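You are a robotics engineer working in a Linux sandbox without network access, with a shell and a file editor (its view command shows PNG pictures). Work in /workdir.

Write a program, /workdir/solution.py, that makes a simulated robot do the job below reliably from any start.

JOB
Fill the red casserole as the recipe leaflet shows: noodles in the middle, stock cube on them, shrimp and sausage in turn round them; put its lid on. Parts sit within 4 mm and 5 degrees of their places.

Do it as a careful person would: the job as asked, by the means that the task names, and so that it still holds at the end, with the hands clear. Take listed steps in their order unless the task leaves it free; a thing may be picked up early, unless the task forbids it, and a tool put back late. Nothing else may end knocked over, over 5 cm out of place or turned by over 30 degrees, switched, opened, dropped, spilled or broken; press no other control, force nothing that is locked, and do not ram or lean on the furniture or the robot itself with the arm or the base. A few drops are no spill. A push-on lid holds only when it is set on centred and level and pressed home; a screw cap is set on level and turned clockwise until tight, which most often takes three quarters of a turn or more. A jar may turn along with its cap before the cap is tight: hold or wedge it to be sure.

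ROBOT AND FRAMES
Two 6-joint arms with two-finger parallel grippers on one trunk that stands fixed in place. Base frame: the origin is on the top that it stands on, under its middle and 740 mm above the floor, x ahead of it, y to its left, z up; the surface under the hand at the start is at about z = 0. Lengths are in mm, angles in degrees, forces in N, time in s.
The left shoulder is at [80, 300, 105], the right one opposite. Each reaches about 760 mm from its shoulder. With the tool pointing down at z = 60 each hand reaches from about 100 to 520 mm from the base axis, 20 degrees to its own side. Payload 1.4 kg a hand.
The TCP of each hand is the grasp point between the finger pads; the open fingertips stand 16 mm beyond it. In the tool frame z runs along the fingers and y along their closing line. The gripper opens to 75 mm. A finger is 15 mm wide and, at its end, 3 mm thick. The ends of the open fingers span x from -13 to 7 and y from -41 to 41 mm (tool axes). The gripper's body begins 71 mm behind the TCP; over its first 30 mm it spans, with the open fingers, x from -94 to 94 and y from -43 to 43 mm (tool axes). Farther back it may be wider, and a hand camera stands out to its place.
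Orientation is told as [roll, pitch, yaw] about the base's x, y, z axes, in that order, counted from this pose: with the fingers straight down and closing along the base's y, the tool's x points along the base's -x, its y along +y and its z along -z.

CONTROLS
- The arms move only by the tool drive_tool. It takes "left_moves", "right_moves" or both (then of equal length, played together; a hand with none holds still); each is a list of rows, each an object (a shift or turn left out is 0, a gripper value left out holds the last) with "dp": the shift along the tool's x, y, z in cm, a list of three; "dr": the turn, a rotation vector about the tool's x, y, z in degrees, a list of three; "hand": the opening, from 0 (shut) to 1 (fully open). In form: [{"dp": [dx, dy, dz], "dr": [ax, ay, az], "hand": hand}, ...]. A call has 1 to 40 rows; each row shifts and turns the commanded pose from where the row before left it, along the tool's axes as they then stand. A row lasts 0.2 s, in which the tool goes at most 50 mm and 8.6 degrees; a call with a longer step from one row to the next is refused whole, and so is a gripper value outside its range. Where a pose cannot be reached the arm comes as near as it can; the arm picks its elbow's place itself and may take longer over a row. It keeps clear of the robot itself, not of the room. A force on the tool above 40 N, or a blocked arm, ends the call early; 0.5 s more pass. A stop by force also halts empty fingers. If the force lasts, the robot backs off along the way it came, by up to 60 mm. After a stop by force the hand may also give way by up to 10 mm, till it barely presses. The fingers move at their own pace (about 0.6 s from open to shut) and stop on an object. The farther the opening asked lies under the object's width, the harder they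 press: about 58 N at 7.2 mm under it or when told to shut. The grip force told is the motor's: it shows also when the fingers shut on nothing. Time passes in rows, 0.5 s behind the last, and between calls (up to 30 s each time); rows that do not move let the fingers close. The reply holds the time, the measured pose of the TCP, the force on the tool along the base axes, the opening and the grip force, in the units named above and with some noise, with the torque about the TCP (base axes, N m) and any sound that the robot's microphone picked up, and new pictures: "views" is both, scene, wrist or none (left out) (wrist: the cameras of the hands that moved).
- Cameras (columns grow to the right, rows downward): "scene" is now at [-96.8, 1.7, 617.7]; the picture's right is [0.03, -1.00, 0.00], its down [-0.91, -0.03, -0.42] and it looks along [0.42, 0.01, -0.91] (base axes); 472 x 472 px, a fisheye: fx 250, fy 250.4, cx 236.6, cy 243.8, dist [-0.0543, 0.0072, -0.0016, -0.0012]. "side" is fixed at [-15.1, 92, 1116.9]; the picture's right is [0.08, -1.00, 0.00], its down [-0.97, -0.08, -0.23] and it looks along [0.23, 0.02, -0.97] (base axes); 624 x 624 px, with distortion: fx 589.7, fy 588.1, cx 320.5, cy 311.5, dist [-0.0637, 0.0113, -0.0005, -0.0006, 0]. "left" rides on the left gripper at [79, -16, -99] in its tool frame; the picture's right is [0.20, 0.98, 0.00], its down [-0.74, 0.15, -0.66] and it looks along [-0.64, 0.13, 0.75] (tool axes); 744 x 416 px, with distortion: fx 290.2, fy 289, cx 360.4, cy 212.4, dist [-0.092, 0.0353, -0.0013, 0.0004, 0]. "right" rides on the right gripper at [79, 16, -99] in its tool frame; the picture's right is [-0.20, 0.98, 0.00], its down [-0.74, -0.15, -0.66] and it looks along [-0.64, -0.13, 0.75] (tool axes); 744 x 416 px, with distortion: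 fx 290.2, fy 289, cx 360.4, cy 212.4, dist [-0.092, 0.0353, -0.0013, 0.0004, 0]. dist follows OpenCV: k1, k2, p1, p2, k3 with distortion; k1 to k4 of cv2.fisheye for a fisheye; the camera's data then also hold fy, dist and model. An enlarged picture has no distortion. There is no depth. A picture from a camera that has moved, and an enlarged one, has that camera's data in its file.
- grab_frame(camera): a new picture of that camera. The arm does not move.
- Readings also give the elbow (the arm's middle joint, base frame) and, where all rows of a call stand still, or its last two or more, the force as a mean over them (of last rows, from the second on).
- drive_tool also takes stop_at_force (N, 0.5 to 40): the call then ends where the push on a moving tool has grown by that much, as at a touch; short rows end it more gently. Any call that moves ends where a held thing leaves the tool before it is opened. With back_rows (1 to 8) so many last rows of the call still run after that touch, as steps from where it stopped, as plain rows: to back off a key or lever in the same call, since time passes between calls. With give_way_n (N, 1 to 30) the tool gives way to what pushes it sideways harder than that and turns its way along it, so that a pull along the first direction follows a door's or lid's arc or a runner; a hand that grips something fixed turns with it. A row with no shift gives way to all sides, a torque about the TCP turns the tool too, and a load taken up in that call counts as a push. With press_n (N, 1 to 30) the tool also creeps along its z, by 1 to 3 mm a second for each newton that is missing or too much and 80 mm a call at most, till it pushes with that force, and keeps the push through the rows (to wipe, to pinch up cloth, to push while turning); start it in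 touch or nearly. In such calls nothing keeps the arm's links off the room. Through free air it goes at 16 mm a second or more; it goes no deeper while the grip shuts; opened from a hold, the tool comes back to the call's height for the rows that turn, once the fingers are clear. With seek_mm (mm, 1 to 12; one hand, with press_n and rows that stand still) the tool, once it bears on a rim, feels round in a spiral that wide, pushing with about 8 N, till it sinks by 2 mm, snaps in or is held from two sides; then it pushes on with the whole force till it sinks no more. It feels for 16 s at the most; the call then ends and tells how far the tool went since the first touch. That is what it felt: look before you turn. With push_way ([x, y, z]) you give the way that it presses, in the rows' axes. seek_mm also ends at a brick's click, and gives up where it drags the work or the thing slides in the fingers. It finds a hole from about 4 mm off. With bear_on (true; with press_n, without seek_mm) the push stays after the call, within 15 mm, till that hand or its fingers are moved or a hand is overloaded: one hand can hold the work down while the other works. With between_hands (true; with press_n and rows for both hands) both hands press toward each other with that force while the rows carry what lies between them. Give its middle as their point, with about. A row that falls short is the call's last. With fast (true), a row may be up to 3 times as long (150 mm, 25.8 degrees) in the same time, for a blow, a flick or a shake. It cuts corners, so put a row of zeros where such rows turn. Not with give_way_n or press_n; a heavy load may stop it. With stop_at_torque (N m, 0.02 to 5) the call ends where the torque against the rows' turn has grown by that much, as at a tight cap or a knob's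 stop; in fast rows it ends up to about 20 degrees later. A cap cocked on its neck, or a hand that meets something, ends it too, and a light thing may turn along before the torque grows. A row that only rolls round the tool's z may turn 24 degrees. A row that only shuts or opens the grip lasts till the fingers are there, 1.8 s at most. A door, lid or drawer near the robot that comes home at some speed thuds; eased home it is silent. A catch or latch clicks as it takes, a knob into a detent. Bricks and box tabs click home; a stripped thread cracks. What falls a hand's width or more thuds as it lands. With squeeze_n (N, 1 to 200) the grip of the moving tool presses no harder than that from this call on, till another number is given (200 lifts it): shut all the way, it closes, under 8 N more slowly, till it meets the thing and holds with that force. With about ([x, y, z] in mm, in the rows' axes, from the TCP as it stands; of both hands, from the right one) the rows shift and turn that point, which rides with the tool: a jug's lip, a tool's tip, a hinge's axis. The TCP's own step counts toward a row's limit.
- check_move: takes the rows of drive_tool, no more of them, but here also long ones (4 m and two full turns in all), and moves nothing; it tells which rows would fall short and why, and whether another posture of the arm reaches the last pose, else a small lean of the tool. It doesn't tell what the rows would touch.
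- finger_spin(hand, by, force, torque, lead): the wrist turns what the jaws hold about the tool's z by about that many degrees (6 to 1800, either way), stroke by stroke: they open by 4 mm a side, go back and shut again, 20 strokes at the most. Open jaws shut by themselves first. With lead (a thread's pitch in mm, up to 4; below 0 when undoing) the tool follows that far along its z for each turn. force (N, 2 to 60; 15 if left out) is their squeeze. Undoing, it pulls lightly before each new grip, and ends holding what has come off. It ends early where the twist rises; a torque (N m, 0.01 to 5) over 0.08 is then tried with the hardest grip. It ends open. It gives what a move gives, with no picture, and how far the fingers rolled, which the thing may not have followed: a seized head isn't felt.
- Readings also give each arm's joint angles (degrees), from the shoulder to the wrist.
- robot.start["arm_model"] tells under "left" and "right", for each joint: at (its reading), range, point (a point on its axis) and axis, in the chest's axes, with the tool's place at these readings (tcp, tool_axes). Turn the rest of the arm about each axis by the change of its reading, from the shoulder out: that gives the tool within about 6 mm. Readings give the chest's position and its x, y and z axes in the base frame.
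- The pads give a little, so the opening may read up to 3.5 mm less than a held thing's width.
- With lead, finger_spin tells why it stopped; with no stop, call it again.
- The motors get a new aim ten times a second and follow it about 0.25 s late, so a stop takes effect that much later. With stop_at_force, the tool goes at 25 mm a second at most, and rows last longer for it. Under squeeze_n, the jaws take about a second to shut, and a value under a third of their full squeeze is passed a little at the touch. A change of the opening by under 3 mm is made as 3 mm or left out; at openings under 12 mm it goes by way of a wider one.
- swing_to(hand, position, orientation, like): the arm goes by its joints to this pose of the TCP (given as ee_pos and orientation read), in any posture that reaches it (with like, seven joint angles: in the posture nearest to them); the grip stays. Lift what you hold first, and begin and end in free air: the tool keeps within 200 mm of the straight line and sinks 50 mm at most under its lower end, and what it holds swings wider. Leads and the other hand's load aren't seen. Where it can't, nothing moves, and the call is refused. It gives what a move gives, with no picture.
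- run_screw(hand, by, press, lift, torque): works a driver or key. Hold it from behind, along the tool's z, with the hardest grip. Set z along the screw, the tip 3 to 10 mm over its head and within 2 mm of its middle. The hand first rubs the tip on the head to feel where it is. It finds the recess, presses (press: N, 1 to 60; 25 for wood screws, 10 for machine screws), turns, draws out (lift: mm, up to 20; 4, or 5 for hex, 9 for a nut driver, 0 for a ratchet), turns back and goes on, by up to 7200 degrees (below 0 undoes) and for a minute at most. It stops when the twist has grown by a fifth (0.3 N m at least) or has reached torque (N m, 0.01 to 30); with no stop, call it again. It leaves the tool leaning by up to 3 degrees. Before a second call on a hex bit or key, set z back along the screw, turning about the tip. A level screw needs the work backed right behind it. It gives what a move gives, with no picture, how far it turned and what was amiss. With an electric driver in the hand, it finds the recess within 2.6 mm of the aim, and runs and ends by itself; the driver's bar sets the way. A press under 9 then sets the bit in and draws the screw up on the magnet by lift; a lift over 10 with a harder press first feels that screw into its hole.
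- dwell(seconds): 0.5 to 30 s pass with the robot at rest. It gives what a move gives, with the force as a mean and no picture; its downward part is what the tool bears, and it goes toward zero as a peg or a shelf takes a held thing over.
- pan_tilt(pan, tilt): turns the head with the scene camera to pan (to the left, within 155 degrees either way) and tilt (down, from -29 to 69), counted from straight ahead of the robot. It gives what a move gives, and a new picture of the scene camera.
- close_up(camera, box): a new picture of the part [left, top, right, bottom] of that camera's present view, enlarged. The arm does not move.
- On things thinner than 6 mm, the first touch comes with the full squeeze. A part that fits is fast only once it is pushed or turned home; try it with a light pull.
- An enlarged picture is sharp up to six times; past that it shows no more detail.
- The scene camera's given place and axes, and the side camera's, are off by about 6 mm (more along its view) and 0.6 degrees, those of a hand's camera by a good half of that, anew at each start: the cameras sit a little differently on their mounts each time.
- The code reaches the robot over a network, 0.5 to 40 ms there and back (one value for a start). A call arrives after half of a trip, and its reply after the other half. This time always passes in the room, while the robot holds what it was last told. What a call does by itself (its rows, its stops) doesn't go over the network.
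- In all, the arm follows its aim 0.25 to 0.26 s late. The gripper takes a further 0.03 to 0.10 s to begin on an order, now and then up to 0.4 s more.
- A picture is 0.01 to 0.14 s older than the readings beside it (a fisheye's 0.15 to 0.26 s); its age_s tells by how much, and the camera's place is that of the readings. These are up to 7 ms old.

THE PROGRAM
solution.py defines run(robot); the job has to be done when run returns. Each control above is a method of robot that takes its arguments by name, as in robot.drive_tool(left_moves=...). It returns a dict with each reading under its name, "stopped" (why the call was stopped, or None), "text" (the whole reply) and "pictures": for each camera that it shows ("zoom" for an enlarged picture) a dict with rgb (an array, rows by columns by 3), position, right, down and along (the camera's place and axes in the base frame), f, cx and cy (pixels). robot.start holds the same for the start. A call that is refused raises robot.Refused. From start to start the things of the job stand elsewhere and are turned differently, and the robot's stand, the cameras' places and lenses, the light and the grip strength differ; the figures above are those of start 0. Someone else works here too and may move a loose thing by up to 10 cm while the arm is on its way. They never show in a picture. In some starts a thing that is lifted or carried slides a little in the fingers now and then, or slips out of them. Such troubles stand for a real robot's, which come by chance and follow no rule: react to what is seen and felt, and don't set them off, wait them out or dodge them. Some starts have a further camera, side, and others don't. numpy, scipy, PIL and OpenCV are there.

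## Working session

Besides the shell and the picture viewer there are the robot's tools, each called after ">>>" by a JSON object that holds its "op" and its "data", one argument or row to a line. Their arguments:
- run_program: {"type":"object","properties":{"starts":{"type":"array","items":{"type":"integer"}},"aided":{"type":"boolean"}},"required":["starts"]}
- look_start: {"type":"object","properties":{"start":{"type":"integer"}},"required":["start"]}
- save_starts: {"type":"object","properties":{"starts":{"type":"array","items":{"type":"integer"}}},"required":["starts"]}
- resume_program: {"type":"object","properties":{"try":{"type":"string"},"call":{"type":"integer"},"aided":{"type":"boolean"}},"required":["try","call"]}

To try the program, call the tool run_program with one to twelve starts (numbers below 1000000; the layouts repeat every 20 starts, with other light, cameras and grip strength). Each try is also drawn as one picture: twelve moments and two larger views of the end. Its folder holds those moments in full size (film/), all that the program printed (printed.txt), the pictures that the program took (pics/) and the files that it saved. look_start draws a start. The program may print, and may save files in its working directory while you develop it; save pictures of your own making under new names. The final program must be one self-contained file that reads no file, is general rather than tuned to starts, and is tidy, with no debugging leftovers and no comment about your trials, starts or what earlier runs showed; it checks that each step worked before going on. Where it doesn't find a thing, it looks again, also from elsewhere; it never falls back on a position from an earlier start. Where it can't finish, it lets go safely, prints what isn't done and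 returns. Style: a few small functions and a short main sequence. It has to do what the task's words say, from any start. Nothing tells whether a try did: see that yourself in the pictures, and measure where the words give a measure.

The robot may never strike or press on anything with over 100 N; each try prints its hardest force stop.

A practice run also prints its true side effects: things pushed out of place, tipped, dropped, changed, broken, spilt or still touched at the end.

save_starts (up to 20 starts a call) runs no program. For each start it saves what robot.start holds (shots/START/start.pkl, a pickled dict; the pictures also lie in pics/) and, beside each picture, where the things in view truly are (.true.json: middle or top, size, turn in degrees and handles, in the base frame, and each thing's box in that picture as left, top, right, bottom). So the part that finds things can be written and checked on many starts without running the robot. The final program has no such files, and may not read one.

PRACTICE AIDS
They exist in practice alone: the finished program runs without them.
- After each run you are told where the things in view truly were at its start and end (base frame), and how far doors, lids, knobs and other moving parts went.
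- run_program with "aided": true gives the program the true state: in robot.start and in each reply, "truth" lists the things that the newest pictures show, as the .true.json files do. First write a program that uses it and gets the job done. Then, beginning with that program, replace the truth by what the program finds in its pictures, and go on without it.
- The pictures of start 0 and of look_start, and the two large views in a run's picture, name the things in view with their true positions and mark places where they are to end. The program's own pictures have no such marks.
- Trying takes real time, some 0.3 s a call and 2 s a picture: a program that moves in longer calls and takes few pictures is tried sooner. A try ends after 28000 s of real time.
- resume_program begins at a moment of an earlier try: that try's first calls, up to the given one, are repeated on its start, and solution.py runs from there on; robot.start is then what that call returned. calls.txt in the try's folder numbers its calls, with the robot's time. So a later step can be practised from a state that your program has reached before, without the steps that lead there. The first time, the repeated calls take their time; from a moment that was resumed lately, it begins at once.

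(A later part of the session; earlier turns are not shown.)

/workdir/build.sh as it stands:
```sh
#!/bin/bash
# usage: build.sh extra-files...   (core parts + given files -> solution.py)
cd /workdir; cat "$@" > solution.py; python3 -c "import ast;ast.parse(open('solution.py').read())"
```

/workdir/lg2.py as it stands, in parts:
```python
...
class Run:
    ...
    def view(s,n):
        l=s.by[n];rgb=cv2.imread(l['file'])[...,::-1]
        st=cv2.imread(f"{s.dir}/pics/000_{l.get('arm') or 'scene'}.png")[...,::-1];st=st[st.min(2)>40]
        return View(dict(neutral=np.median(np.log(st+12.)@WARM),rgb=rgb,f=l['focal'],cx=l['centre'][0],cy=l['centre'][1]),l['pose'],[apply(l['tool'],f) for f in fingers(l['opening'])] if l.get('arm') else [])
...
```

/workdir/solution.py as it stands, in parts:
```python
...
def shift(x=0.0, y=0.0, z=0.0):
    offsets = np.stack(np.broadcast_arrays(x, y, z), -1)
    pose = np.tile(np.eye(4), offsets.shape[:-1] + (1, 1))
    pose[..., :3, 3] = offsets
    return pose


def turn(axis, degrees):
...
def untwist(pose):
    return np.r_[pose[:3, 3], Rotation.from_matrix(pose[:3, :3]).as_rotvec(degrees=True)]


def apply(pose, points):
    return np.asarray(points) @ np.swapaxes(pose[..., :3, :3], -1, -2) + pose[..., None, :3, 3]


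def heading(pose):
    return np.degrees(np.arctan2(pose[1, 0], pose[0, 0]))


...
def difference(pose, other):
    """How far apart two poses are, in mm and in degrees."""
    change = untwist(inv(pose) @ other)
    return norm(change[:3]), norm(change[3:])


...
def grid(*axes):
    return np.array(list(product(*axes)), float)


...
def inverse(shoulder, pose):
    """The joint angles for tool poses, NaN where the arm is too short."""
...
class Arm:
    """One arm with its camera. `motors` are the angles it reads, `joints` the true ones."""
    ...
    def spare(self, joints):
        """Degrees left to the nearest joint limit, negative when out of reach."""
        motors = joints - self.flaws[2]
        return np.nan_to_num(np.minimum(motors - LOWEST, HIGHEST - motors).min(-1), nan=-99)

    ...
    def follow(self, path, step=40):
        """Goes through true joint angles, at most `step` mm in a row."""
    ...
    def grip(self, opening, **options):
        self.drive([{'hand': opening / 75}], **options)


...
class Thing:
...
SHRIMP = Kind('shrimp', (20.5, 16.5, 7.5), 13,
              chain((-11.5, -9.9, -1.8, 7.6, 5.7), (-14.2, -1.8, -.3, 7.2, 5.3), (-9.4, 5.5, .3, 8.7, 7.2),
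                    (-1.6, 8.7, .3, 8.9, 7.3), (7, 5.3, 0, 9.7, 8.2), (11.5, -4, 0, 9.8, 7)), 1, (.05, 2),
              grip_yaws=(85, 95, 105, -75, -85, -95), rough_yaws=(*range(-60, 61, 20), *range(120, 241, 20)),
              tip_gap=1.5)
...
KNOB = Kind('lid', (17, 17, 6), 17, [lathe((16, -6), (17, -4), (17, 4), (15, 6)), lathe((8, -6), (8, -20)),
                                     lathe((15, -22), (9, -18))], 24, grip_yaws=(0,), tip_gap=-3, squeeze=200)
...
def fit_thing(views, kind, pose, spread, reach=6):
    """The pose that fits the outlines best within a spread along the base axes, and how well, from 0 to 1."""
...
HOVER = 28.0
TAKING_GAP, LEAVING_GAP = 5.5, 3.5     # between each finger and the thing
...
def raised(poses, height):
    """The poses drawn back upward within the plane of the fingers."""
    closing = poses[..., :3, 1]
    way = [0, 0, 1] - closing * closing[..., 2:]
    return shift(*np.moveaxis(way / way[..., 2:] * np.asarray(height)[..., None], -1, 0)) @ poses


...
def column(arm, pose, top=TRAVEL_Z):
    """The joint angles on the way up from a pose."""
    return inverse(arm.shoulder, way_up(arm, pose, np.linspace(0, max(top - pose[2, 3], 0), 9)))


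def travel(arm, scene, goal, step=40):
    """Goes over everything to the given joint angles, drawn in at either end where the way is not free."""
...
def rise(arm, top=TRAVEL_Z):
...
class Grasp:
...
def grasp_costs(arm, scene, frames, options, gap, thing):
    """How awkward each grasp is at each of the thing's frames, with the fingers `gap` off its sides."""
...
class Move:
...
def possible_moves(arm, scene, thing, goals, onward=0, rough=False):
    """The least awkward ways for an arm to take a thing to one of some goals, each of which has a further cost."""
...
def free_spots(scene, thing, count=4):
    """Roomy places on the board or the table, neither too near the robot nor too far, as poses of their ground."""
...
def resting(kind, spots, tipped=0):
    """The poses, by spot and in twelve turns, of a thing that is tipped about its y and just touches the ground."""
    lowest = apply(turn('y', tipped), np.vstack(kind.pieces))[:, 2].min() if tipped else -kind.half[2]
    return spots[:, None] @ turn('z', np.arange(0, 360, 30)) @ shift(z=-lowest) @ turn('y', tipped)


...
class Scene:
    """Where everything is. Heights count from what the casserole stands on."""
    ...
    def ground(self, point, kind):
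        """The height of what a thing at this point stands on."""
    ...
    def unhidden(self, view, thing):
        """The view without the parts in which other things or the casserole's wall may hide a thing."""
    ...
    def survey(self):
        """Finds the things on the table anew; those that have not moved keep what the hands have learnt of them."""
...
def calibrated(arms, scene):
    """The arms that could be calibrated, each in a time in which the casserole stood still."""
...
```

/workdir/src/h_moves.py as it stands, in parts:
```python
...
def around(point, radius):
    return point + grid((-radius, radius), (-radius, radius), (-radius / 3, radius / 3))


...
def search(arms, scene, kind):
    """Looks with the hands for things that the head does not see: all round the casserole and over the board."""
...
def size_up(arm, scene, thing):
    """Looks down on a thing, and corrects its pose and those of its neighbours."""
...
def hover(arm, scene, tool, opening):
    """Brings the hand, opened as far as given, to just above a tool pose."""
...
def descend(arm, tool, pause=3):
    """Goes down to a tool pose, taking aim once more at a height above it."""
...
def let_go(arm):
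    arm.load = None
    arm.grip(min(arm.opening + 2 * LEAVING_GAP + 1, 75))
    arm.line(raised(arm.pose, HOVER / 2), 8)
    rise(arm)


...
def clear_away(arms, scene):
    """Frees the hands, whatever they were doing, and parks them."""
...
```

```bash
cd /workdir && cat > src/z_debug.py <<'E'


# ---------------------------------------------------------------- DEBUG harness
import builtins, pickle, sys, time, traceback
np.set_printoptions(precision=1, suppress=True, linewidth=200)
CALLS, NOTES, LOG, LINES = [], [], [], []
STATE = dict(n=0, clock=0, scene=None, truth=None, now=None, pot=None)
NAMES = {'shrimp': 'boiled shrimp', 'sausage': 'smoked sausage chunk', 'noodle block': 'half noodle block', 'stock cube': 'stock cube', 'lid': 'casserole lid'}
def TRUE(kind, pose):
    """True pose of the nearest such thing relative to a believed one: dx dy dz dyaw tilt."""
    found = [t for t in STATE['now'] or [] if t['name'] == NAMES.get(kind.name)]
    if not found or STATE['pot'] is None: return '-'
    pot = shift(*STATE['pot']['centre'][:2]) @ turn('z', STATE['pot']['yaw'])
    mine = STATE['scene'].pot
    frame = mine @ inv(min(pot @ turn('z', [0, 180]), key=lambda p: difference(p, mine)[1]))
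    poses = [(frame @ shift(*t['centre']) @ turn('z', t['yaw']) @ shift(z=23 * (kind is KNOB)), t['tilt']) for t in found]
    true, tilt = min(poses, key=lambda p: norm((p[0] - pose)[:3, 3]))
    period = 360 / kind.turns
    yaw = 0 if kind.turns > 4 else (heading(true) - heading(pose) + period / 2) % period - period / 2
    return '<%.1f %.1f %.1f %.0f t%d>' % (*(true - pose)[:3, 3], yaw, tilt)
def NOTE(tag, **more):
    NOTES.append(dict(n=STATE['n'], tag=tag, **more))
def print(*a):
    text = re.sub(r'-?0\.(?=[ \]])', '0', re.sub(r' +', ' ', ' '.join(map(str, a)))).replace('[ ', '[').replace(' ]', ']')
    LINES.append(f"[{STATE['n']} {STATE['clock']:.0f}] {text}")
class Spy:
    def __init__(s, robot): s.r = robot; s.start = robot.start; s.Refused = robot.Refused
    def __getattr__(s, name):
        def f(**k):
            STATE['n'] += 1
            r = getattr(s.r, name)(**k)
            STATE['clock'] = r.get('clock', STATE['clock'])
            if name == 'close_up': STATE['truth'] = r.get('truth')
            if r.get('truth') is not None: STATE['now'] = r['truth']
            for t in r.get('truth') or []:
                if t['name'] == 'red casserole': STATE['pot'] = t
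            CALLS.append((STATE['n'], name, STATE['clock'], r.get('truth'), {x: r.get(x) for x in ('left_opening', 'right_opening', 'left_force', 'right_force', 'left_joint angles', 'right_joint angles')}))
            return r
        return f
def _log(view, **more):
    sc = STATE['scene']; names = [f.name for f in traceback.extract_stack()[-6:-2]]
    kd = lambda k: (k.name, bool(k.upright))
    LOG.append(dict(n=STATE['n'], by=names, pose=view.pose, focal=view.focal, centre=view.centre, truth=STATE['truth'], pot=getattr(sc, 'pot', None),
                    board=getattr(sc, 'board', None), lid=getattr(sc, 'lid', None), things=[(kd(t.kind), t.pose) for t in sc.things], **more))
    return view
_look, _slook, _run = Arm.look, Scene.look, run
def look(self, points=None):
    v = _look(self, points)
    return _log(v, arm=self.name, tool=self.pose, opening=self.opening, at=None if points is None else points.mean(0), motors=self.motors, flaws=self.flaws.copy(), mount=self.mount,
                load=self.load and ((self.load.thing.kind.name, bool(self.load.thing.kind.upright)), self.load.hold))
def slook(self, points=None):
    STATE['scene'] = self
    return _log(_slook(self, points), arm=None)
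Arm.look, Scene.look = look, slook
def run(robot):
    try:
        _run(Spy(robot))
    except Exception:
        builtins.print(traceback.format_exc()[-700:])
        print(traceback.format_exc())
    open('dbg.txt', 'w').write('\n'.join(LINES) + '\n')
    builtins.print('cpu', round(time.process_time()), 'again', sum('Looking again' in l for l in LINES), [l for l in LINES if 'done' in l or 'filled' in l][-1:])
    pickle.dump(LOG, open('log.pkl', 'wb')); pickle.dump((CALLS, NOTES), open('calls.pkl', 'wb'))
E
cat > x_shrimp.py <<'E'


def run(robot):
    arms = [Arm(robot, 'left'), Arm(robot, 'right')]
    for arm in arms:
        arm.follow([arm.parked * [0, 1, 1, 1, 1, 1], arm.parked])
    scene = Scene(robot)
    arm, = calibrated(arms[1:], scene)
    scene.survey()
    rng = np.random.default_rng(int(scene.pot[0, 3] * 1000))
    global grasps
    usual = grasps
    while STATE['clock'] < 1000:
        pivot = rng.random() < .3
        yaw, squeeze = rng.choice([95, 105, 115]), rng.choice([6, 15])
        tilt, gap, side = (rng.choice([0, -20]), 1.5, 0) if pivot else (-38, rng.uniform(-1.5, 2.5), rng.uniform(-3.5, 3.5))
        points = apply(turn('z', -yaw), np.vstack(SHRIMP.pieces))
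        low, high = points[:, 1].min(), points[:, 1].max()
        middle = (points[points[:, 1] < low + .7].mean(0) + points[points[:, 1] > high - .7].mean(0)) / 2
        hand = turn('y', 180 + tilt) @ shift(x=-2 if pivot else 4 * np.sin(np.radians(tilt)))
        foot = apply(hand, grid((-6, 7), (0,), (16,)))[:, 2].min()
        line = turn('z', yaw) @ shift(middle[0] + side, (low + high) / 2)
        grasp = Grasp(line @ hand @ shift(z=(gap - 7.5 - foot) / hand[2, 2]), high - low)
        try:
            options = [(grasp_costs(arm, scene, t.pose[None], [grasp], TAKING_GAP, t).min() + rng.uniform(0, 10), t) for t in scene.things if t.kind is SHRIMP]
            cost, thing = min(options, key=lambda o: o[0])
            if cost > 45:
                use, trial = usual(SHRIMP)[:3], False
                thing = options[rng.integers(len(options))][1]
                frames = resting(SHRIMP, free_spots(scene, thing)).reshape(-1, 4, 4)
                onward = grasp_costs(arm, scene, frames, [grasp], TAKING_GAP, thing)[:, 0]
                move = min(possible_moves(arm, scene, thing, frames, onward), key=lambda m: m.cost)
                grasp, goal = move.grasp, move.goal
            else:
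                trial, goal = True, thing.pose
            top = size_up(arm, scene, thing)
            move = Move(0, thing, arm, thing.pose, grasp, goal)
            hover(arm, scene, move.tool, move.opening)
            near = arm.look(around(thing.middle, 60))
            views = [scene.unhidden(view, thing) for view in (top, near)]
            pose, quality = fit_thing(views, SHRIMP, thing.pose, [6, 6, 4, .2, .2, 15])
            dz = pose[2, 3] - thing.pose[2, 3]
            move.frame = pose
            descend(arm, move.tool)
            before = TRUE(SHRIMP, pose)
            left = untwist(inv(move.tool) @ arm.pose)
            low_by = (arm.pose - move.tool)[2, 3]
            arm.grip(0, squeeze_n=float(squeeze))
            opening, gripped = arm.opening, TRUE(SHRIMP, pose)
            hold = inv(arm.pose) @ pose
            hold[1, 3] = inv(grasp.pose)[1, 3]
            scene.things.remove(thing)
            head = f'{"TRIAL" if trial else "other"} yaw {yaw} tilt {tilt} gap {gap:.1f} side {side:.1f} N {squeeze} dz {dz:.1f} up {low_by:.1f} q {quality:.2f} open {opening:.1f} before {before} gripped {gripped}'
            try:
                rise(arm)
                here = arm.joints
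                arm.follow([here + [-12, 0, 0, 0, 0, 0], here], 25)
                if not trial:
                    travel(arm, scene, column(arm, goal @ inv(hold))[-1], 25)
                goal = shift(*goal[:2, 3], scene.ground(goal[:3, 3], SHRIMP) + 7.5) @ turn('z', heading(goal))
                tool = goal @ inv(hold)
                if pivot and trial:
                    tool = goal @ line @ turn('y', -38 - tilt) @ inv(line) @ inv(hold)
                    tool = shift(z=goal[2, 3] - 6.5 - apply(tool, grid((-6, 7), (0,), (16,)))[:, 2].min()) @ tool
                    if arm.spare(inverse(arm.shoulder, tool)) < 1:
                        tool, head = goal @ inv(hold), 'nopivot' + head
                arm.follow(column(arm, raised(tool, HOVER * .6))[::-1], 12)
                descend(arm, tool)
                still, off = arm.opening, (arm.pose - tool)[:3, 3]
                let_go(arm)
                x, y = (goal @ line)[:2, 0], (goal @ line)[:2, 1]
                print(head, 'HELD %.1f' % still, 'off', off, 'after', TRUE(SHRIMP, goal), 'x', x.round(2) * 100)
                scene.things.append(Thing(SHRIMP, goal))
            except Trouble as trouble:
                print(head, 'LOST', str(trouble)[:90])
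                raise
        except (Trouble, ValueError) as trouble:
            print('Looking again', str(trouble)[:60])
            arm.grip(60)
            clear_away(arms, scene)
            scene.survey()
    clear_away(arms, scene)
E
sed -i "s/^    NOTE('down'.*$//" src/h_moves.py; cat b.sh build.sh; cat src/[a-i]_*.py x_shrimp.py src/z_debug.py > solution.py; python -m pyflakes solution.py
```

```text
#!/bin/bash
cd /workdir; ./build.sh src/[a-i]_*.py src/z_debug.py && python3 -m pyflakes solution.py 2>/dev/null | grep -v "redefinition\|multiple"; date
#!/bin/bash
# usage: build.sh extra-files...   (core parts + given files -> solution.py)
cd /workdir; cat "$@" > solution.py; python3 -c "import ast;ast.parse(open('solution.py').read())"
python3.13: No module named pyflakes
```

```bash
cd /workdir && python3 -m pyflakes solution.py | head; ls -l --time-style=full-iso runs/021_start*/printed.txt | awk '{print $7,$9}'
```

```text
17:11:27.846100005 runs/021_start0/printed.txt
17:05:20.664596897 runs/021_start1/printed.txt
16:59:47.792150008 runs/021_start14/printed.txt
16:57:57.369214127 runs/021_start19/printed.txt
16:58:30.696146756 runs/021_start2/printed.txt
17:04:49.916325964 runs/021_start3/printed.txt
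16:58:04.089154824 runs/021_start5/printed.txt
16:56:07.024140696 runs/021_start8/printed.txt
python3.13: No module named pyflakes
```

>>> {"op": "run_program", "data": {
  "starts": [2,6,9,10,12,13],
  "aided": true
}}

```text
start 2: the program ran to its end; ended at 1007 s after 611 calls; force stops 0; side effects: none; picture: runs/022_start2/film.png
truly, at the start (base frame, mm): red casserole middle [371.0, 150.0, 34.0], turned -90.0 degrees; boiled shrimp middle [260.0, -5.0, 16.0], turned -146.0 degrees; smoked sausage chunk middle [240.0, -59.0, 23.0], turned -89.0 degrees; boiled shrimp middle [412.0, -147.0, 16.0], turned 133.0 degrees; smoked sausage chunk middle [324.0, -165.0, 23.0], turned -40.0 degrees; boiled shrimp middle [324.0, -31.0, 16.0], turned 90.0 degrees; smoked sausage chunk middle [664.0, -184.0, 14.0], turned -123.0 degrees; boiled shrimp middle [326.0, -106.0, 16.0], turned 170.0 degrees; smoked sausage chunk middle [614.0, -68.0, 14.0], turned 61.0 degrees; half noodle block middle [404.0, -58.0, 21.0], turned -3.0 degrees; half noodle block middle [486.0, -58.0, 21.0], turned 3.0 degrees; stock cube middle [481.0, -189.0, 19.0], turned 160.0 degrees; casserole lid middle [382.0, 401.0, 29.0], turned -89.0 degrees; green pepper square middle [377.0, -316.0, 11.0], turned -81.0 degrees; green pepper square middle [377.0, -254.0, 11.0], turned -90.0 degrees; small wooden board middle [376.0, -285.0, 3.0], turned -90.0 degrees
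truly, at the end (base frame, mm): red casserole middle [371.0, 150.0, 34.0], turned -90.0 degrees; boiled shrimp middle [263.0, -4.0, 16.0], turned -159.0 degrees; smoked sausage chunk middle [240.0, -58.0, 23.0], turned -89.0 degrees; boiled shrimp middle [412.0, -147.0, 16.0], turned 133.0 degrees; smoked sausage chunk middle [324.0, -164.0, 23.0], turned -40.0 degrees; boiled shrimp middle [338.0, -42.0, 16.0], turned -119.0 degrees; smoked sausage chunk middle [664.0, -184.0, 14.0], turned -123.0 degrees; boiled shrimp middle [322.0, -106.0, 16.0], turned -175.0 degrees; smoked sausage chunk middle [614.0, -68.0, 14.0], turned 61.0 degrees; half noodle block middle [404.0, -57.0, 21.0], turned -3.0 degrees; half noodle block middle [486.0, -57.0, 21.0], turned 3.0 degrees; stock cube middle [481.0, -188.0, 19.0], turned 159.0 degrees; casserole lid middle [382.0, 401.0, 29.0], turned -89.0 degrees; sausage round middle [253.0, -316.0, 17.0], turned -90.0 degrees; cayenne jar middle [251.0, 575.0, 40.0], turned -90.0 degrees; skewer stand middle [331.0, -450.0, 78.0], turned -90.0 degrees
cpu 24 again 5 []

start 6: the program ran to its end; ended at 1004 s after 659 calls; force stops 1, the hardest at 40 N; side effects: none; picture: runs/022_start6/film.png
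truly, at the start (base frame, mm): red casserole middle [367.0, -54.0, 34.0], turned -91.0 degrees; boiled shrimp middle [259.0, -205.0, 16.0], turned 91.0 degrees; smoked sausage chunk middle [258.0, -365.0, 23.0], turned -90.0 degrees; boiled shrimp middle [262.0, -295.0, 16.0], turned 10.0 degrees; smoked sausage chunk middle [324.0, -365.0, 23.0], turned -40.0 degrees; boiled shrimp middle [324.0, -231.0, 16.0], turned 90.0 degrees; smoked sausage chunk middle [390.0, -392.0, 23.0], turned 64.0 degrees; boiled shrimp middle [326.0, -306.0, 16.0], turned 170.0 degrees; smoked sausage chunk middle [460.0, -346.0, 23.0], turned -72.0 degrees; half noodle block middle [415.0, -238.0, 21.0], turned -6.0 degrees; half noodle block middle [486.0, -258.0, 21.0], turned 3.0 degrees; stock cube middle [523.0, -347.0, 19.0], turned 15.0 degrees; casserole lid middle [410.0, 193.0, 29.0], turned -90.0 degrees; white prep board middle [376.0, -293.0, 5.0], turned -90.0 degrees; pepper jar middle [331.0, 375.0, 40.0], turned -65.0 degrees; cayenne jar middle [251.0, 375.0, 40.0], turned -90.0 degrees
truly, at the end (base frame, mm): red casserole middle [367.0, -53.0, 34.0], turned -91.0 degrees; boiled shrimp middle [203.0, -124.0, 7.0], turned -158.0 degrees; smoked sausage chunk middle [259.0, -365.0, 23.0], turned -90.0 degrees; boiled shrimp middle [189.0, 31.0, 7.0], turned -67.0 degrees; smoked sausage chunk middle [325.0, -365.0, 23.0], turned -40.0 degrees; boiled shrimp middle [324.0, -231.0, 16.0], turned 90.0 degrees; smoked sausage chunk middle [391.0, -392.0, 23.0], turned 63.0 degrees; boiled shrimp middle [344.0, -325.0, 16.0], turned -173.0 degrees; smoked sausage chunk middle [461.0, -346.0, 23.0], turned -72.0 degrees; half noodle block middle [416.0, -238.0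, 21.0], turned -6.0 degrees; half noodle block middle [487.0, -258.0, 21.0], turned 3.0 degrees; stock cube middle [524.0, -347.0, 19.0], turned 15.0 degrees; casserole lid middle [410.0, 193.0, 29.0], turned -90.0 degrees; cayenne jar middle [251.0, 375.0, 40.0], turned -90.0 degrees; garlic jar middle [251.0, 450.0, 40.0], turned -90.0 degrees; pepper jar middle [331.0, 375.0, 40.0], turned -65.0 degrees
cpu 24 again 5 []

start 9: the program ran to its end; ended at 1021 s after 639 calls; force stops 0; side effects: none; picture: runs/022_start9/film.png
truly, at the start (base frame, mm): red casserole middle [352.0, 247.0, 34.0], turned -90.0 degrees; boiled shrimp middle [229.0, 60.0, 16.0], turned 167.0 degrees; smoked sausage chunk middle [220.0, -91.0, 23.0], turned -93.0 degrees; boiled shrimp middle [250.0, -1.0, 16.0], turned 10.0 degrees; smoked sausage chunk middle [312.0, -71.0, 23.0], turned -40.0 degrees; boiled shrimp middle [311.0, 63.0, 16.0], turned 90.0 degrees; smoked sausage chunk middle [410.0, -83.0, 23.0], turned 11.0 degrees; boiled shrimp middle [314.0, -12.0, 16.0], turned 170.0 degrees; smoked sausage chunk middle [477.0, -65.0, 23.0], turned -16.0 degrees; half noodle block middle [392.0, 37.0, 21.0], turned -3.0 degrees; half noodle block middle [474.0, 37.0, 21.0], turned 3.0 degrees; stock cube middle [650.0, 8.0, 10.0], turned 155.0 degrees; casserole lid middle [352.0, 508.0, 29.0], turned -91.0 degrees; steel skewer middle [483.0, -307.0, 70.0], turned -90.0 degrees; steel skewer middle [482.0, -352.0, 70.0], turned -90.0 degrees; green pepper square middle [377.0, -216.0, 11.0], turned -81.0 degrees
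truly, at the end (base frame, mm): red casserole middle [352.0, 247.0, 34.0], turned -90.0 degrees; boiled shrimp middle [257.0, 58.0, 16.0], turned 166.0 degrees; smoked sausage chunk middle [220.0, -90.0, 23.0], turned -93.0 degrees; boiled shrimp middle [244.0, 26.0, 16.0], turned -54.0 degrees; smoked sausage chunk middle [313.0, -70.0, 23.0], turned -40.0 degrees; boiled shrimp middle [312.0, 64.0, 16.0], turned 90.0 degrees; smoked sausage chunk middle [409.0, -83.0, 23.0], turned 11.0 degrees; boiled shrimp middle [315.0, -11.0, 16.0], turned 170.0 degrees; smoked sausage chunk middle [477.0, -65.0, 23.0], turned -16.0 degrees; half noodle block middle [392.0, 37.0, 21.0], turned -3.0 degrees; half noodle block middle [474.0, 37.0, 21.0], turned 3.0 degrees; stock cube middle [650.0, 8.0, 10.0], turned 155.0 degrees; casserole lid middle [352.0, 508.0, 29.0], turned -91.0 degrees; curled shrimp middle [256.0, -485.0, 13.0], turned -99.0 degrees; curled shrimp middle [312.0, -485.0, 13.0], turned 119.0 degrees; skewer stand middle [331.0, -350.0, 78.0], turned -90.0 degrees
cpu 24 again 6 []

start 10: the program ran to its end; ended at 1015 s after 595 calls; force stops 0; side effects: none; picture: runs/022_start10/film.png
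truly, at the start (base frame, mm): red casserole middle [297.0, 0.0, 34.0], turned -87.0 degrees; boiled shrimp middle [190.0, -168.0, 16.0], turned 112.0 degrees; smoked sausage chunk middle [397.0, -286.0, 23.0], turned 1.0 degrees; boiled shrimp middle [211.0, -247.0, 16.0], turned 12.0 degrees; smoked sausage chunk middle [298.0, -262.0, 23.0], turned 91.0 degrees; boiled shrimp middle [271.0, -182.0, 16.0], turned 92.0 degrees; smoked sausage chunk middle [468.0, -300.0, 23.0], turned 76.0 degrees; boiled shrimp middle [609.0, -235.0, 7.0], turned -172.0 degrees; smoked sausage chunk middle [340.0, -313.0, 23.0], turned 3.0 degrees; half noodle block middle [352.0, -206.0, 21.0], turned -1.0 degrees; half noodle block middle [434.0, -204.0, 21.0], turned 5.0 degrees; stock cube middle [592.0, -340.0, 10.0], turned -80.0 degrees; casserole lid middle [301.0, 262.0, 29.0], turned 3.0 degrees; white prep board middle [325.0, -242.0, 5.0], turned -88.0 degrees; green pepper square middle [327.0, -404.0, 11.0], turned -90.0 degrees; three-armed spreader middle [419.0, -435.0, 14.0], turned -90.0 degrees
truly, at the end (base frame, mm): red casserole middle [297.0, 0.0, 34.0], turned -87.0 degrees; boiled shrimp middle [192.0, -169.0, 16.0], turned 105.0 degrees; smoked sausage chunk middle [397.0, -286.0, 23.0], turned 1.0 degrees; boiled shrimp middle [223.0, -253.0, 16.0], turned 178.0 degrees; smoked sausage chunk middle [298.0, -262.0, 23.0], turned 91.0 degrees; boiled shrimp middle [300.0, -193.0, 16.0], turned -167.0 degrees; smoked sausage chunk middle [468.0, -300.0, 23.0], turned 76.0 degrees; boiled shrimp middle [609.0, -235.0, 7.0], turned -172.0 degrees; smoked sausage chunk middle [340.0, -313.0, 23.0], turned 3.0 degrees; half noodle block middle [352.0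, -207.0, 21.0], turned -1.0 degrees; half noodle block middle [434.0, -204.0, 21.0], turned 5.0 degrees; stock cube middle [592.0, -340.0, 10.0], turned -80.0 degrees; casserole lid middle [301.0, 262.0, 29.0], turned 3.0 degrees; cayenne jar middle [201.0, 425.0, 40.0], turned -90.0 degrees; pepper jar middle [281.0, 425.0, 40.0], turned -65.0 degrees; garlic jar middle [201.0, 500.0, 40.0], turned -90.0 degrees
cpu 28 again 8 []

start 12: the program ran to its end; ended at 1029 s after 711 calls; force stops 0; side effects: none; picture: runs/022_start12/film.png
truly, at the start (base frame, mm): red casserole middle [354.0, 193.0, 34.0], turned -89.0 degrees; boiled shrimp middle [267.0, 17.0, 16.0], turned -70.0 degrees; smoked sausage chunk middle [212.0, -114.0, 18.0], turned -11.0 degrees; boiled shrimp middle [262.0, -45.0, 16.0], turned 10.0 degrees; smoked sausage chunk middle [324.0, -115.0, 23.0], turned -40.0 degrees; boiled shrimp middle [324.0, 19.0, 16.0], turned 90.0 degrees; smoked sausage chunk middle [411.0, -114.0, 23.0], turned 173.0 degrees; boiled shrimp middle [346.0, -55.0, 16.0], turned -100.0 degrees; smoked sausage chunk middle [520.0, -92.0, 23.0], turned 173.0 degrees; half noodle block middle [404.0, -8.0, 21.0], turned -3.0 degrees; half noodle block middle [497.0, 13.0, 21.0], turned -168.0 degrees; stock cube middle [600.0, -104.0, 10.0], turned -61.0 degrees; casserole lid middle [352.0, 459.0, 29.0], turned -87.0 degrees; green pepper square middle [377.0, -266.0, 11.0], turned -81.0 degrees; steel skewer middle [483.0, -357.0, 70.0], turned -90.0 degrees; small wooden board middle [376.0, -235.0, 3.0], turned -90.0 degrees
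truly, at the end (base frame, mm): red casserole middle [354.0, 193.0, 34.0], turned -89.0 degrees; boiled shrimp middle [290.0, 33.0, 16.0], turned -85.0 degrees; smoked sausage chunk middle [212.0, -114.0, 18.0], turned -9.0 degrees; boiled shrimp middle [252.0, -23.0, 16.0], turned -24.0 degrees; smoked sausage chunk middle [325.0, -116.0, 23.0], turned -40.0 degrees; boiled shrimp middle [325.0, 19.0, 16.0], turned 90.0 degrees; smoked sausage chunk middle [412.0, -114.0, 23.0], turned 173.0 degrees; boiled shrimp middle [350.0, -57.0, 16.0], turned -115.0 degrees; smoked sausage chunk middle [521.0, -92.0, 23.0], turned 173.0 degrees; half noodle block middle [404.0, -8.0, 21.0], turned -3.0 degrees; half noodle block middle [497.0, 13.0, 21.0], turned -168.0 degrees; stock cube middle [600.0, -104.0, 10.0], turned -61.0 degrees; casserole lid middle [352.0, 459.0, 29.0], turned -87.0 degrees; skewer stand middle [331.0, -400.0, 78.0], turned -90.0 degrees; curled shrimp middle [256.0, -535.0, 13.0], turned -99.0 degrees; sausage round middle [253.0, -266.0, 17.0], turned -90.0 degrees
cpu 36 again 12 []

start 13: the program ran to its end; ended at 1006 s after 970 calls; force stops 1, the hardest at 40 N; side effects: none; picture: runs/022_start13/film.png
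truly, at the start (base frame, mm): red casserole middle [330.0, 189.0, 34.0], turned -90.0 degrees; boiled shrimp middle [178.0, 38.0, 16.0], turned -91.0 degrees; smoked sausage chunk middle [558.0, -57.0, 14.0], turned -95.0 degrees; boiled shrimp middle [212.0, -45.0, 16.0], turned 10.0 degrees; smoked sausage chunk middle [333.0, -126.0, 23.0], turned -85.0 degrees; boiled shrimp middle [274.0, 19.0, 16.0], turned 90.0 degrees; smoked sausage chunk middle [191.0, -113.0, 23.0], turned 53.0 degrees; boiled shrimp middle [276.0, -56.0, 16.0], turned 170.0 degrees; smoked sausage chunk middle [406.0, -115.0, 23.0], turned 60.0 degrees; half noodle block middle [354.0, -8.0, 21.0], turned -3.0 degrees; half noodle block middle [436.0, -8.0, 21.0], turned 3.0 degrees; stock cube middle [510.0, -90.0, 10.0], turned 52.0 degrees; casserole lid middle [368.0, 450.0, 29.0], turned -90.0 degrees; steel skewer middle [433.0, -357.0, 70.0], turned -90.0 degrees; three-armed spreader middle [419.0, -235.0, 14.0], turned -90.0 degrees; steel skewer middle [432.0, -402.0, 70.0], turned -90.0 degrees
truly, at the end (base frame, mm): red casserole middle [330.0, 191.0, 34.0], turned -89.0 degrees; boiled shrimp middle [212.0, 68.0, 16.0], turned -99.0 degrees; smoked sausage chunk middle [558.0, -57.0, 14.0], turned -95.0 degrees; boiled shrimp middle [229.0, 19.0, 16.0], turned -46.0 degrees; smoked sausage chunk middle [344.0, -106.0, 23.0], turned -90.0 degrees; boiled shrimp middle [297.0, 43.0, 16.0], turned 85.0 degrees; smoked sausage chunk middle [204.0, -81.0, 23.0], turned 49.0 degrees; boiled shrimp middle [294.0, -31.0, 16.0], turned 166.0 degrees; smoked sausage chunk middle [417.0, -102.0, 23.0], turned 55.0 degrees; half noodle block middle [375.0, 9.0, 21.0], turned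 -8.0 degrees; half noodle block middle [457.0, 2.0, 21.0], turned -2.0 degrees; stock cube middle [510.0, -90.0, 10.0], turned 52.0 degrees; casserole lid middle [368.0, 450.0, 29.0], turned -90.0 degrees; skewer stand middle [281.0, -400.0, 78.0], turned -90.0 degrees; steel skewer middle [432.0, -402.0, 70.0], turned -90.0 degrees; steel skewer middle [432.0, -444.0, 70.0], turned -90.0 degrees
cpu 137 again 49 []
```

```bash
cd /workdir; ls -l --time-style=full-iso runs/022_start*/printed.txt | awk '{print $7,$9}'; cat > t44.py <<'E'
import re,glob,sys,numpy as np
rows=[]
for f in sorted(glob.glob(f'runs/{sys.argv[1]}_*/dbg.txt')):
    for l in open(f):
        m=re.search(r'(\w*)TRIAL yaw (\S+) tilt (\S+) gap (\S+) side (\S+) N (\S+) dz (\S+) up (\S+) q (\S+) open (\S+) before <(.*?)> gripped <(.*?)> (.*)',l)
        if m:
            g=m.groups();b=[float(x.strip('t')) for x in g[10].split()];c=[float(x.strip('t')) for x in g[11].split()]
            rows.append(dict(run=f.split('/')[1][9:],nop=g[0],yaw=int(g[1]),tilt=int(g[2]),gap=float(g[3]),side=float(g[4]),N=int(g[5]),dz=float(g[6]),up=float(g[7]),open=float(g[9]),b=b,c=c,rest=g[12],ok='HELD' in g[12]))
T=[r for r in rows if r['tilt']==-38]
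print(len(T),'ok',sum(r['ok'] for r in T))
for key,bins in (('yaw',(90,100,110,120)),('N',(0,10,20)),('gap',(-2,-.5,.5,1.5,3)),('side',(-4,-2,-.7,.7,2,4))):
    print(key,[f"{lo}..{hi}: {sum(r['ok'] for r in T if lo<=r[key]<hi)}/{sum(lo<=r[key]<hi for r in T)}" for lo,hi in zip(bins,bins[1:])])
for r in sorted(T,key=lambda r:r['side']):
    if not r['ok'] or r['open']<37.5 or abs(r['c'][3]-r['b'][3])>3: print(r['run'],r['yaw'],'gap',r['gap'],'side',r['side'],'N',r['N'],'dz',r['dz'],'up',r['up'],'open',r['open'],'turn',r['c'][3]-r['b'][3],'tilt',r['c'][4],r['rest'][:9],r['rest'][40:52] if not r['ok'] else '')
E
python t44.py 022
```

```text
17:37:09.978942294 runs/022_start10/printed.txt
17:38:59.600324431 runs/022_start12/printed.txt
17:43:22.143653566 runs/022_start13/printed.txt
17:37:08.502912038 runs/022_start2/printed.txt
17:37:04.871019000 runs/022_start6/printed.txt
17:37:36.586238515 runs/022_start9/printed.txt
85 ok 61
yaw ['90..100: 27/30', '100..110: 14/19', '110..120: 20/36']
N ['0..10: 28/39', '10..20: 33/46']
gap ['-2..-0.5: 18/20', '-0.5..0.5: 16/21', '0.5..1.5: 12/21', '1.5..3: 15/23']
side ['-4..-2: 12/21', '-2..-0.7: 11/16', '-0.7..0.7: 13/18', '0.7..2: 13/14', '2..4: 12/16']
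9 105 gap 1.8 side -3.4 N 15 dz 1.0 up 0.2 open 34.7 turn -2.0 tilt 1.0 LOST the  in row 4 (ri
10 115 gap 1.6 side -3.3 N 6 dz -1.4 up 0.6 open 18.0 turn -13.0 tilt 0.0 HELD 18.0 
13 115 gap 0.9 side -3.3 N 15 dz -0.3 up -0.9 open 35.6 turn -2.0 tilt 0.0 LOST the  in row 6 (ri
6 95 gap 0.9 side -3.3 N 6 dz 0.1 up 2.6 open 0.0 turn -42.0 tilt 0.0 LOST the  short
12 105 gap 2.2 side -3.2 N 6 dz 1.1 up 0.2 open 36.0 turn -1.0 tilt 0.0 LOST the  in row 4 (ri
12 105 gap -0.8 side -3.0 N 15 dz 0.5 up 0.7 open 37.2 turn -1.0 tilt 1.0 LOST the  in row 5 (ri
12 95 gap 0.9 side -2.7 N 15 dz 1.2 up 0.8 open 0.0 turn 2.0 tilt 0.0 HELD 0.0  
2 115 gap 2.5 side -2.4 N 15 dz -0.2 up 0.4 open 32.5 turn -9.0 tilt 3.0 LOST the  in row 1 (ri
10 115 gap 1.4 side -2.3 N 15 dz -1.4 up -1.1 open 35.8 turn -1.0 tilt 0.0 LOST the  in row 4 (ri
12 115 gap 1.1 side -2.3 N 6 dz 1.6 up -0.7 open 18.3 turn -19.0 tilt 1.0 HELD 18.2 
10 105 gap 0.9 side -2.2 N 15 dz -1.4 up -0.7 open 35.6 turn -3.0 tilt 2.0 LOST the  in row 5 (ri
12 115 gap -1.4 side -2.2 N 15 dz -1.0 up 1.0 open 36.0 turn -5.0 tilt 0.0 HELD 36.0 
13 115 gap 0.5 side -2.1 N 15 dz 0.6 up -0.6 open 35.6 turn -3.0 tilt 0.0 LOST the  short
2 115 gap -0.3 side -1.8 N 15 dz -0.4 up -0.5 open 36.7 turn -1.0 tilt 0.0 LOST the  in row 12 (r
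6 115 gap 1.8 side -1.6 N 6 dz 1.3 up 0.6 open 17.9 turn -11.0 tilt 1.0 HELD 18.3 
6 115 gap -0.8 side -1.5 N 15 dz 0.8 up 0.3 open 35.5 turn -6.0 tilt 0.0 HELD 35.5 
12 105 gap 2.0 side -1.3 N 15 dz 0.3 up -0.5 open 0.0 turn 13.0 tilt 0.0 HELD 0.0  
13 115 gap 0.9 side -1.1 N 6 dz -0.8 up 0.8 open 36.6 turn -2.0 tilt 0.0 LOST the  in row 5 (ri
2 115 gap 0.1 side -1.1 N 15 dz -0.9 up -0.6 open 35.7 turn -9.0 tilt 1.0 HELD 35.7 
6 115 gap -0.3 side -1.1 N 15 dz 1.3 up -0.9 open 35.9 turn -2.0 tilt 0.0 LOST the  in row 5 (ri
6 115 gap 2.0 side -1.0 N 6 dz -0.5 up -1.1 open 36.3 turn -4.0 tilt 1.0 LOST the  in row 5 (ri
12 115 gap 0.4 side -0.9 N 6 dz -0.3 up 0.8 open 18.1 turn -17.0 tilt 0.0 HELD 18.1 
13 115 gap 2.4 side -0.9 N 15 dz -1.0 up -0.3 open 36.0 turn -3.0 tilt 0.0 LOST the  in row 5 (ri
12 95 gap 2.3 side -0.6 N 15 dz 0.7 up 0.5 open 37.2 turn 0.0 tilt 0.0 HELD 37.2 
13 115 gap 1.3 side -0.5 N 6 dz -0.7 up -0.6 open 37.0 turn -3.0 tilt 0.0 LOST the  in row 5 (ri
9 115 gap -1.3 side -0.4 N 15 dz 0.8 up 0.6 open 36.7 turn -1.0 tilt 1.0 HELD 36.7 
10 115 gap 2.0 side -0.3 N 6 dz -1.2 up -0.9 open 36.4 turn -1.0 tilt 1.0 LOST the  in row 4 (ri
12 105 gap 1.4 side -0.1 N 6 dz 0.5 up -0.2 open 38.5 turn -3.0 tilt 1.0 LOST the  in row 5 (ri
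6 105 gap 2.5 side 0.1 N 6 dz 1.9 up 0.0 open 0.0 turn -4.0 tilt 0.0 HELD 0.0  
10 115 gap 2.2 side 0.2 N 6 dz -1.4 up -0.2 open 18.0 turn -20.0 tilt 0.0 HELD 17.8 
6 115 gap 0.2 side 0.3 N 15 dz -0.3 up -0.8 open 35.5 turn -5.0 tilt 0.0 HELD 35.5 
13 95 gap 1.5 side 0.4 N 15 dz 1.2 up 1.5 open 35.0 turn -10.0 tilt 1.0 LOST the  in row 5 (ri
2 115 gap 0.8 side 0.4 N 15 dz -0.1 up -0.3 open 36.3 turn -7.0 tilt 1.0 HELD 35.5 
6 115 gap -0.3 side 0.4 N 15 dz 0.4 up -0.0 open 35.9 turn -5.0 tilt 1.0 HELD 35.9 
9 115 gap 2.4 side 0.4 N 15 dz 0.2 up -0.6 open 36.7 turn -1.0 tilt 1.0 LOST the  in row 5 (ri
9 115 gap -0.2 side 0.8 N 6 dz 0.3 up -0.5 open 37.5 turn -2.0 tilt 1.0 LOST the  in row 6 (ri
6 105 gap -0.5 side 1.3 N 15 dz -0.7 up 0.3 open 37.4 turn 0.0 tilt 1.0 HELD 37.4 
10 115 gap -1.4 side 1.5 N 15 dz -1.2 up 0.6 open 36.9 turn -1.0 tilt 1.0 HELD 36.9 
2 95 gap -0.8 side 1.8 N 6 dz 0.1 up -0.4 open 37.2 turn 0.0 tilt 0.0 HELD 37.8 
2 115 gap -1.5 side 2.3 N 15 dz 1.1 up 3.3 open 35.9 turn -1.0 tilt 1.0 LOST the  in row 4 (ri
2 115 gap -1.4 side 2.3 N 15 dz -0.5 up 0.5 open 36.7 turn -1.0 tilt 0.0 HELD 35.7 
2 115 gap 0.0 side 2.4 N 6 dz 1.1 up -1.1 open 37.8 turn 0.0 tilt 0.0 LOST the  short
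13 95 gap -0.2 side 2.6 N 6 dz 1.3 up -0.3 open 38.9 turn -1.0 tilt 0.0 LOST the  short
10 95 gap 1.5 side 2.7 N 15 dz -1.1 up -0.1 open 37.4 turn 0.0 tilt 0.0 HELD 37.4 
6 115 gap -0.5 side 2.8 N 15 dz 0.8 up -0.3 open 37.1 turn -1.0 tilt 0.0 HELD 37.1 
9 115 gap 1.1 side 3.1 N 15 dz -0.2 up -0.2 open 37.0 turn 0.0 tilt 1.0 HELD 37.0 
9 115 gap 0.8 side 3.3 N 6 dz 1.0 up 0.2 open 36.7 turn -3.0 tilt 0.0 LOST the  in row 5 (ri
```

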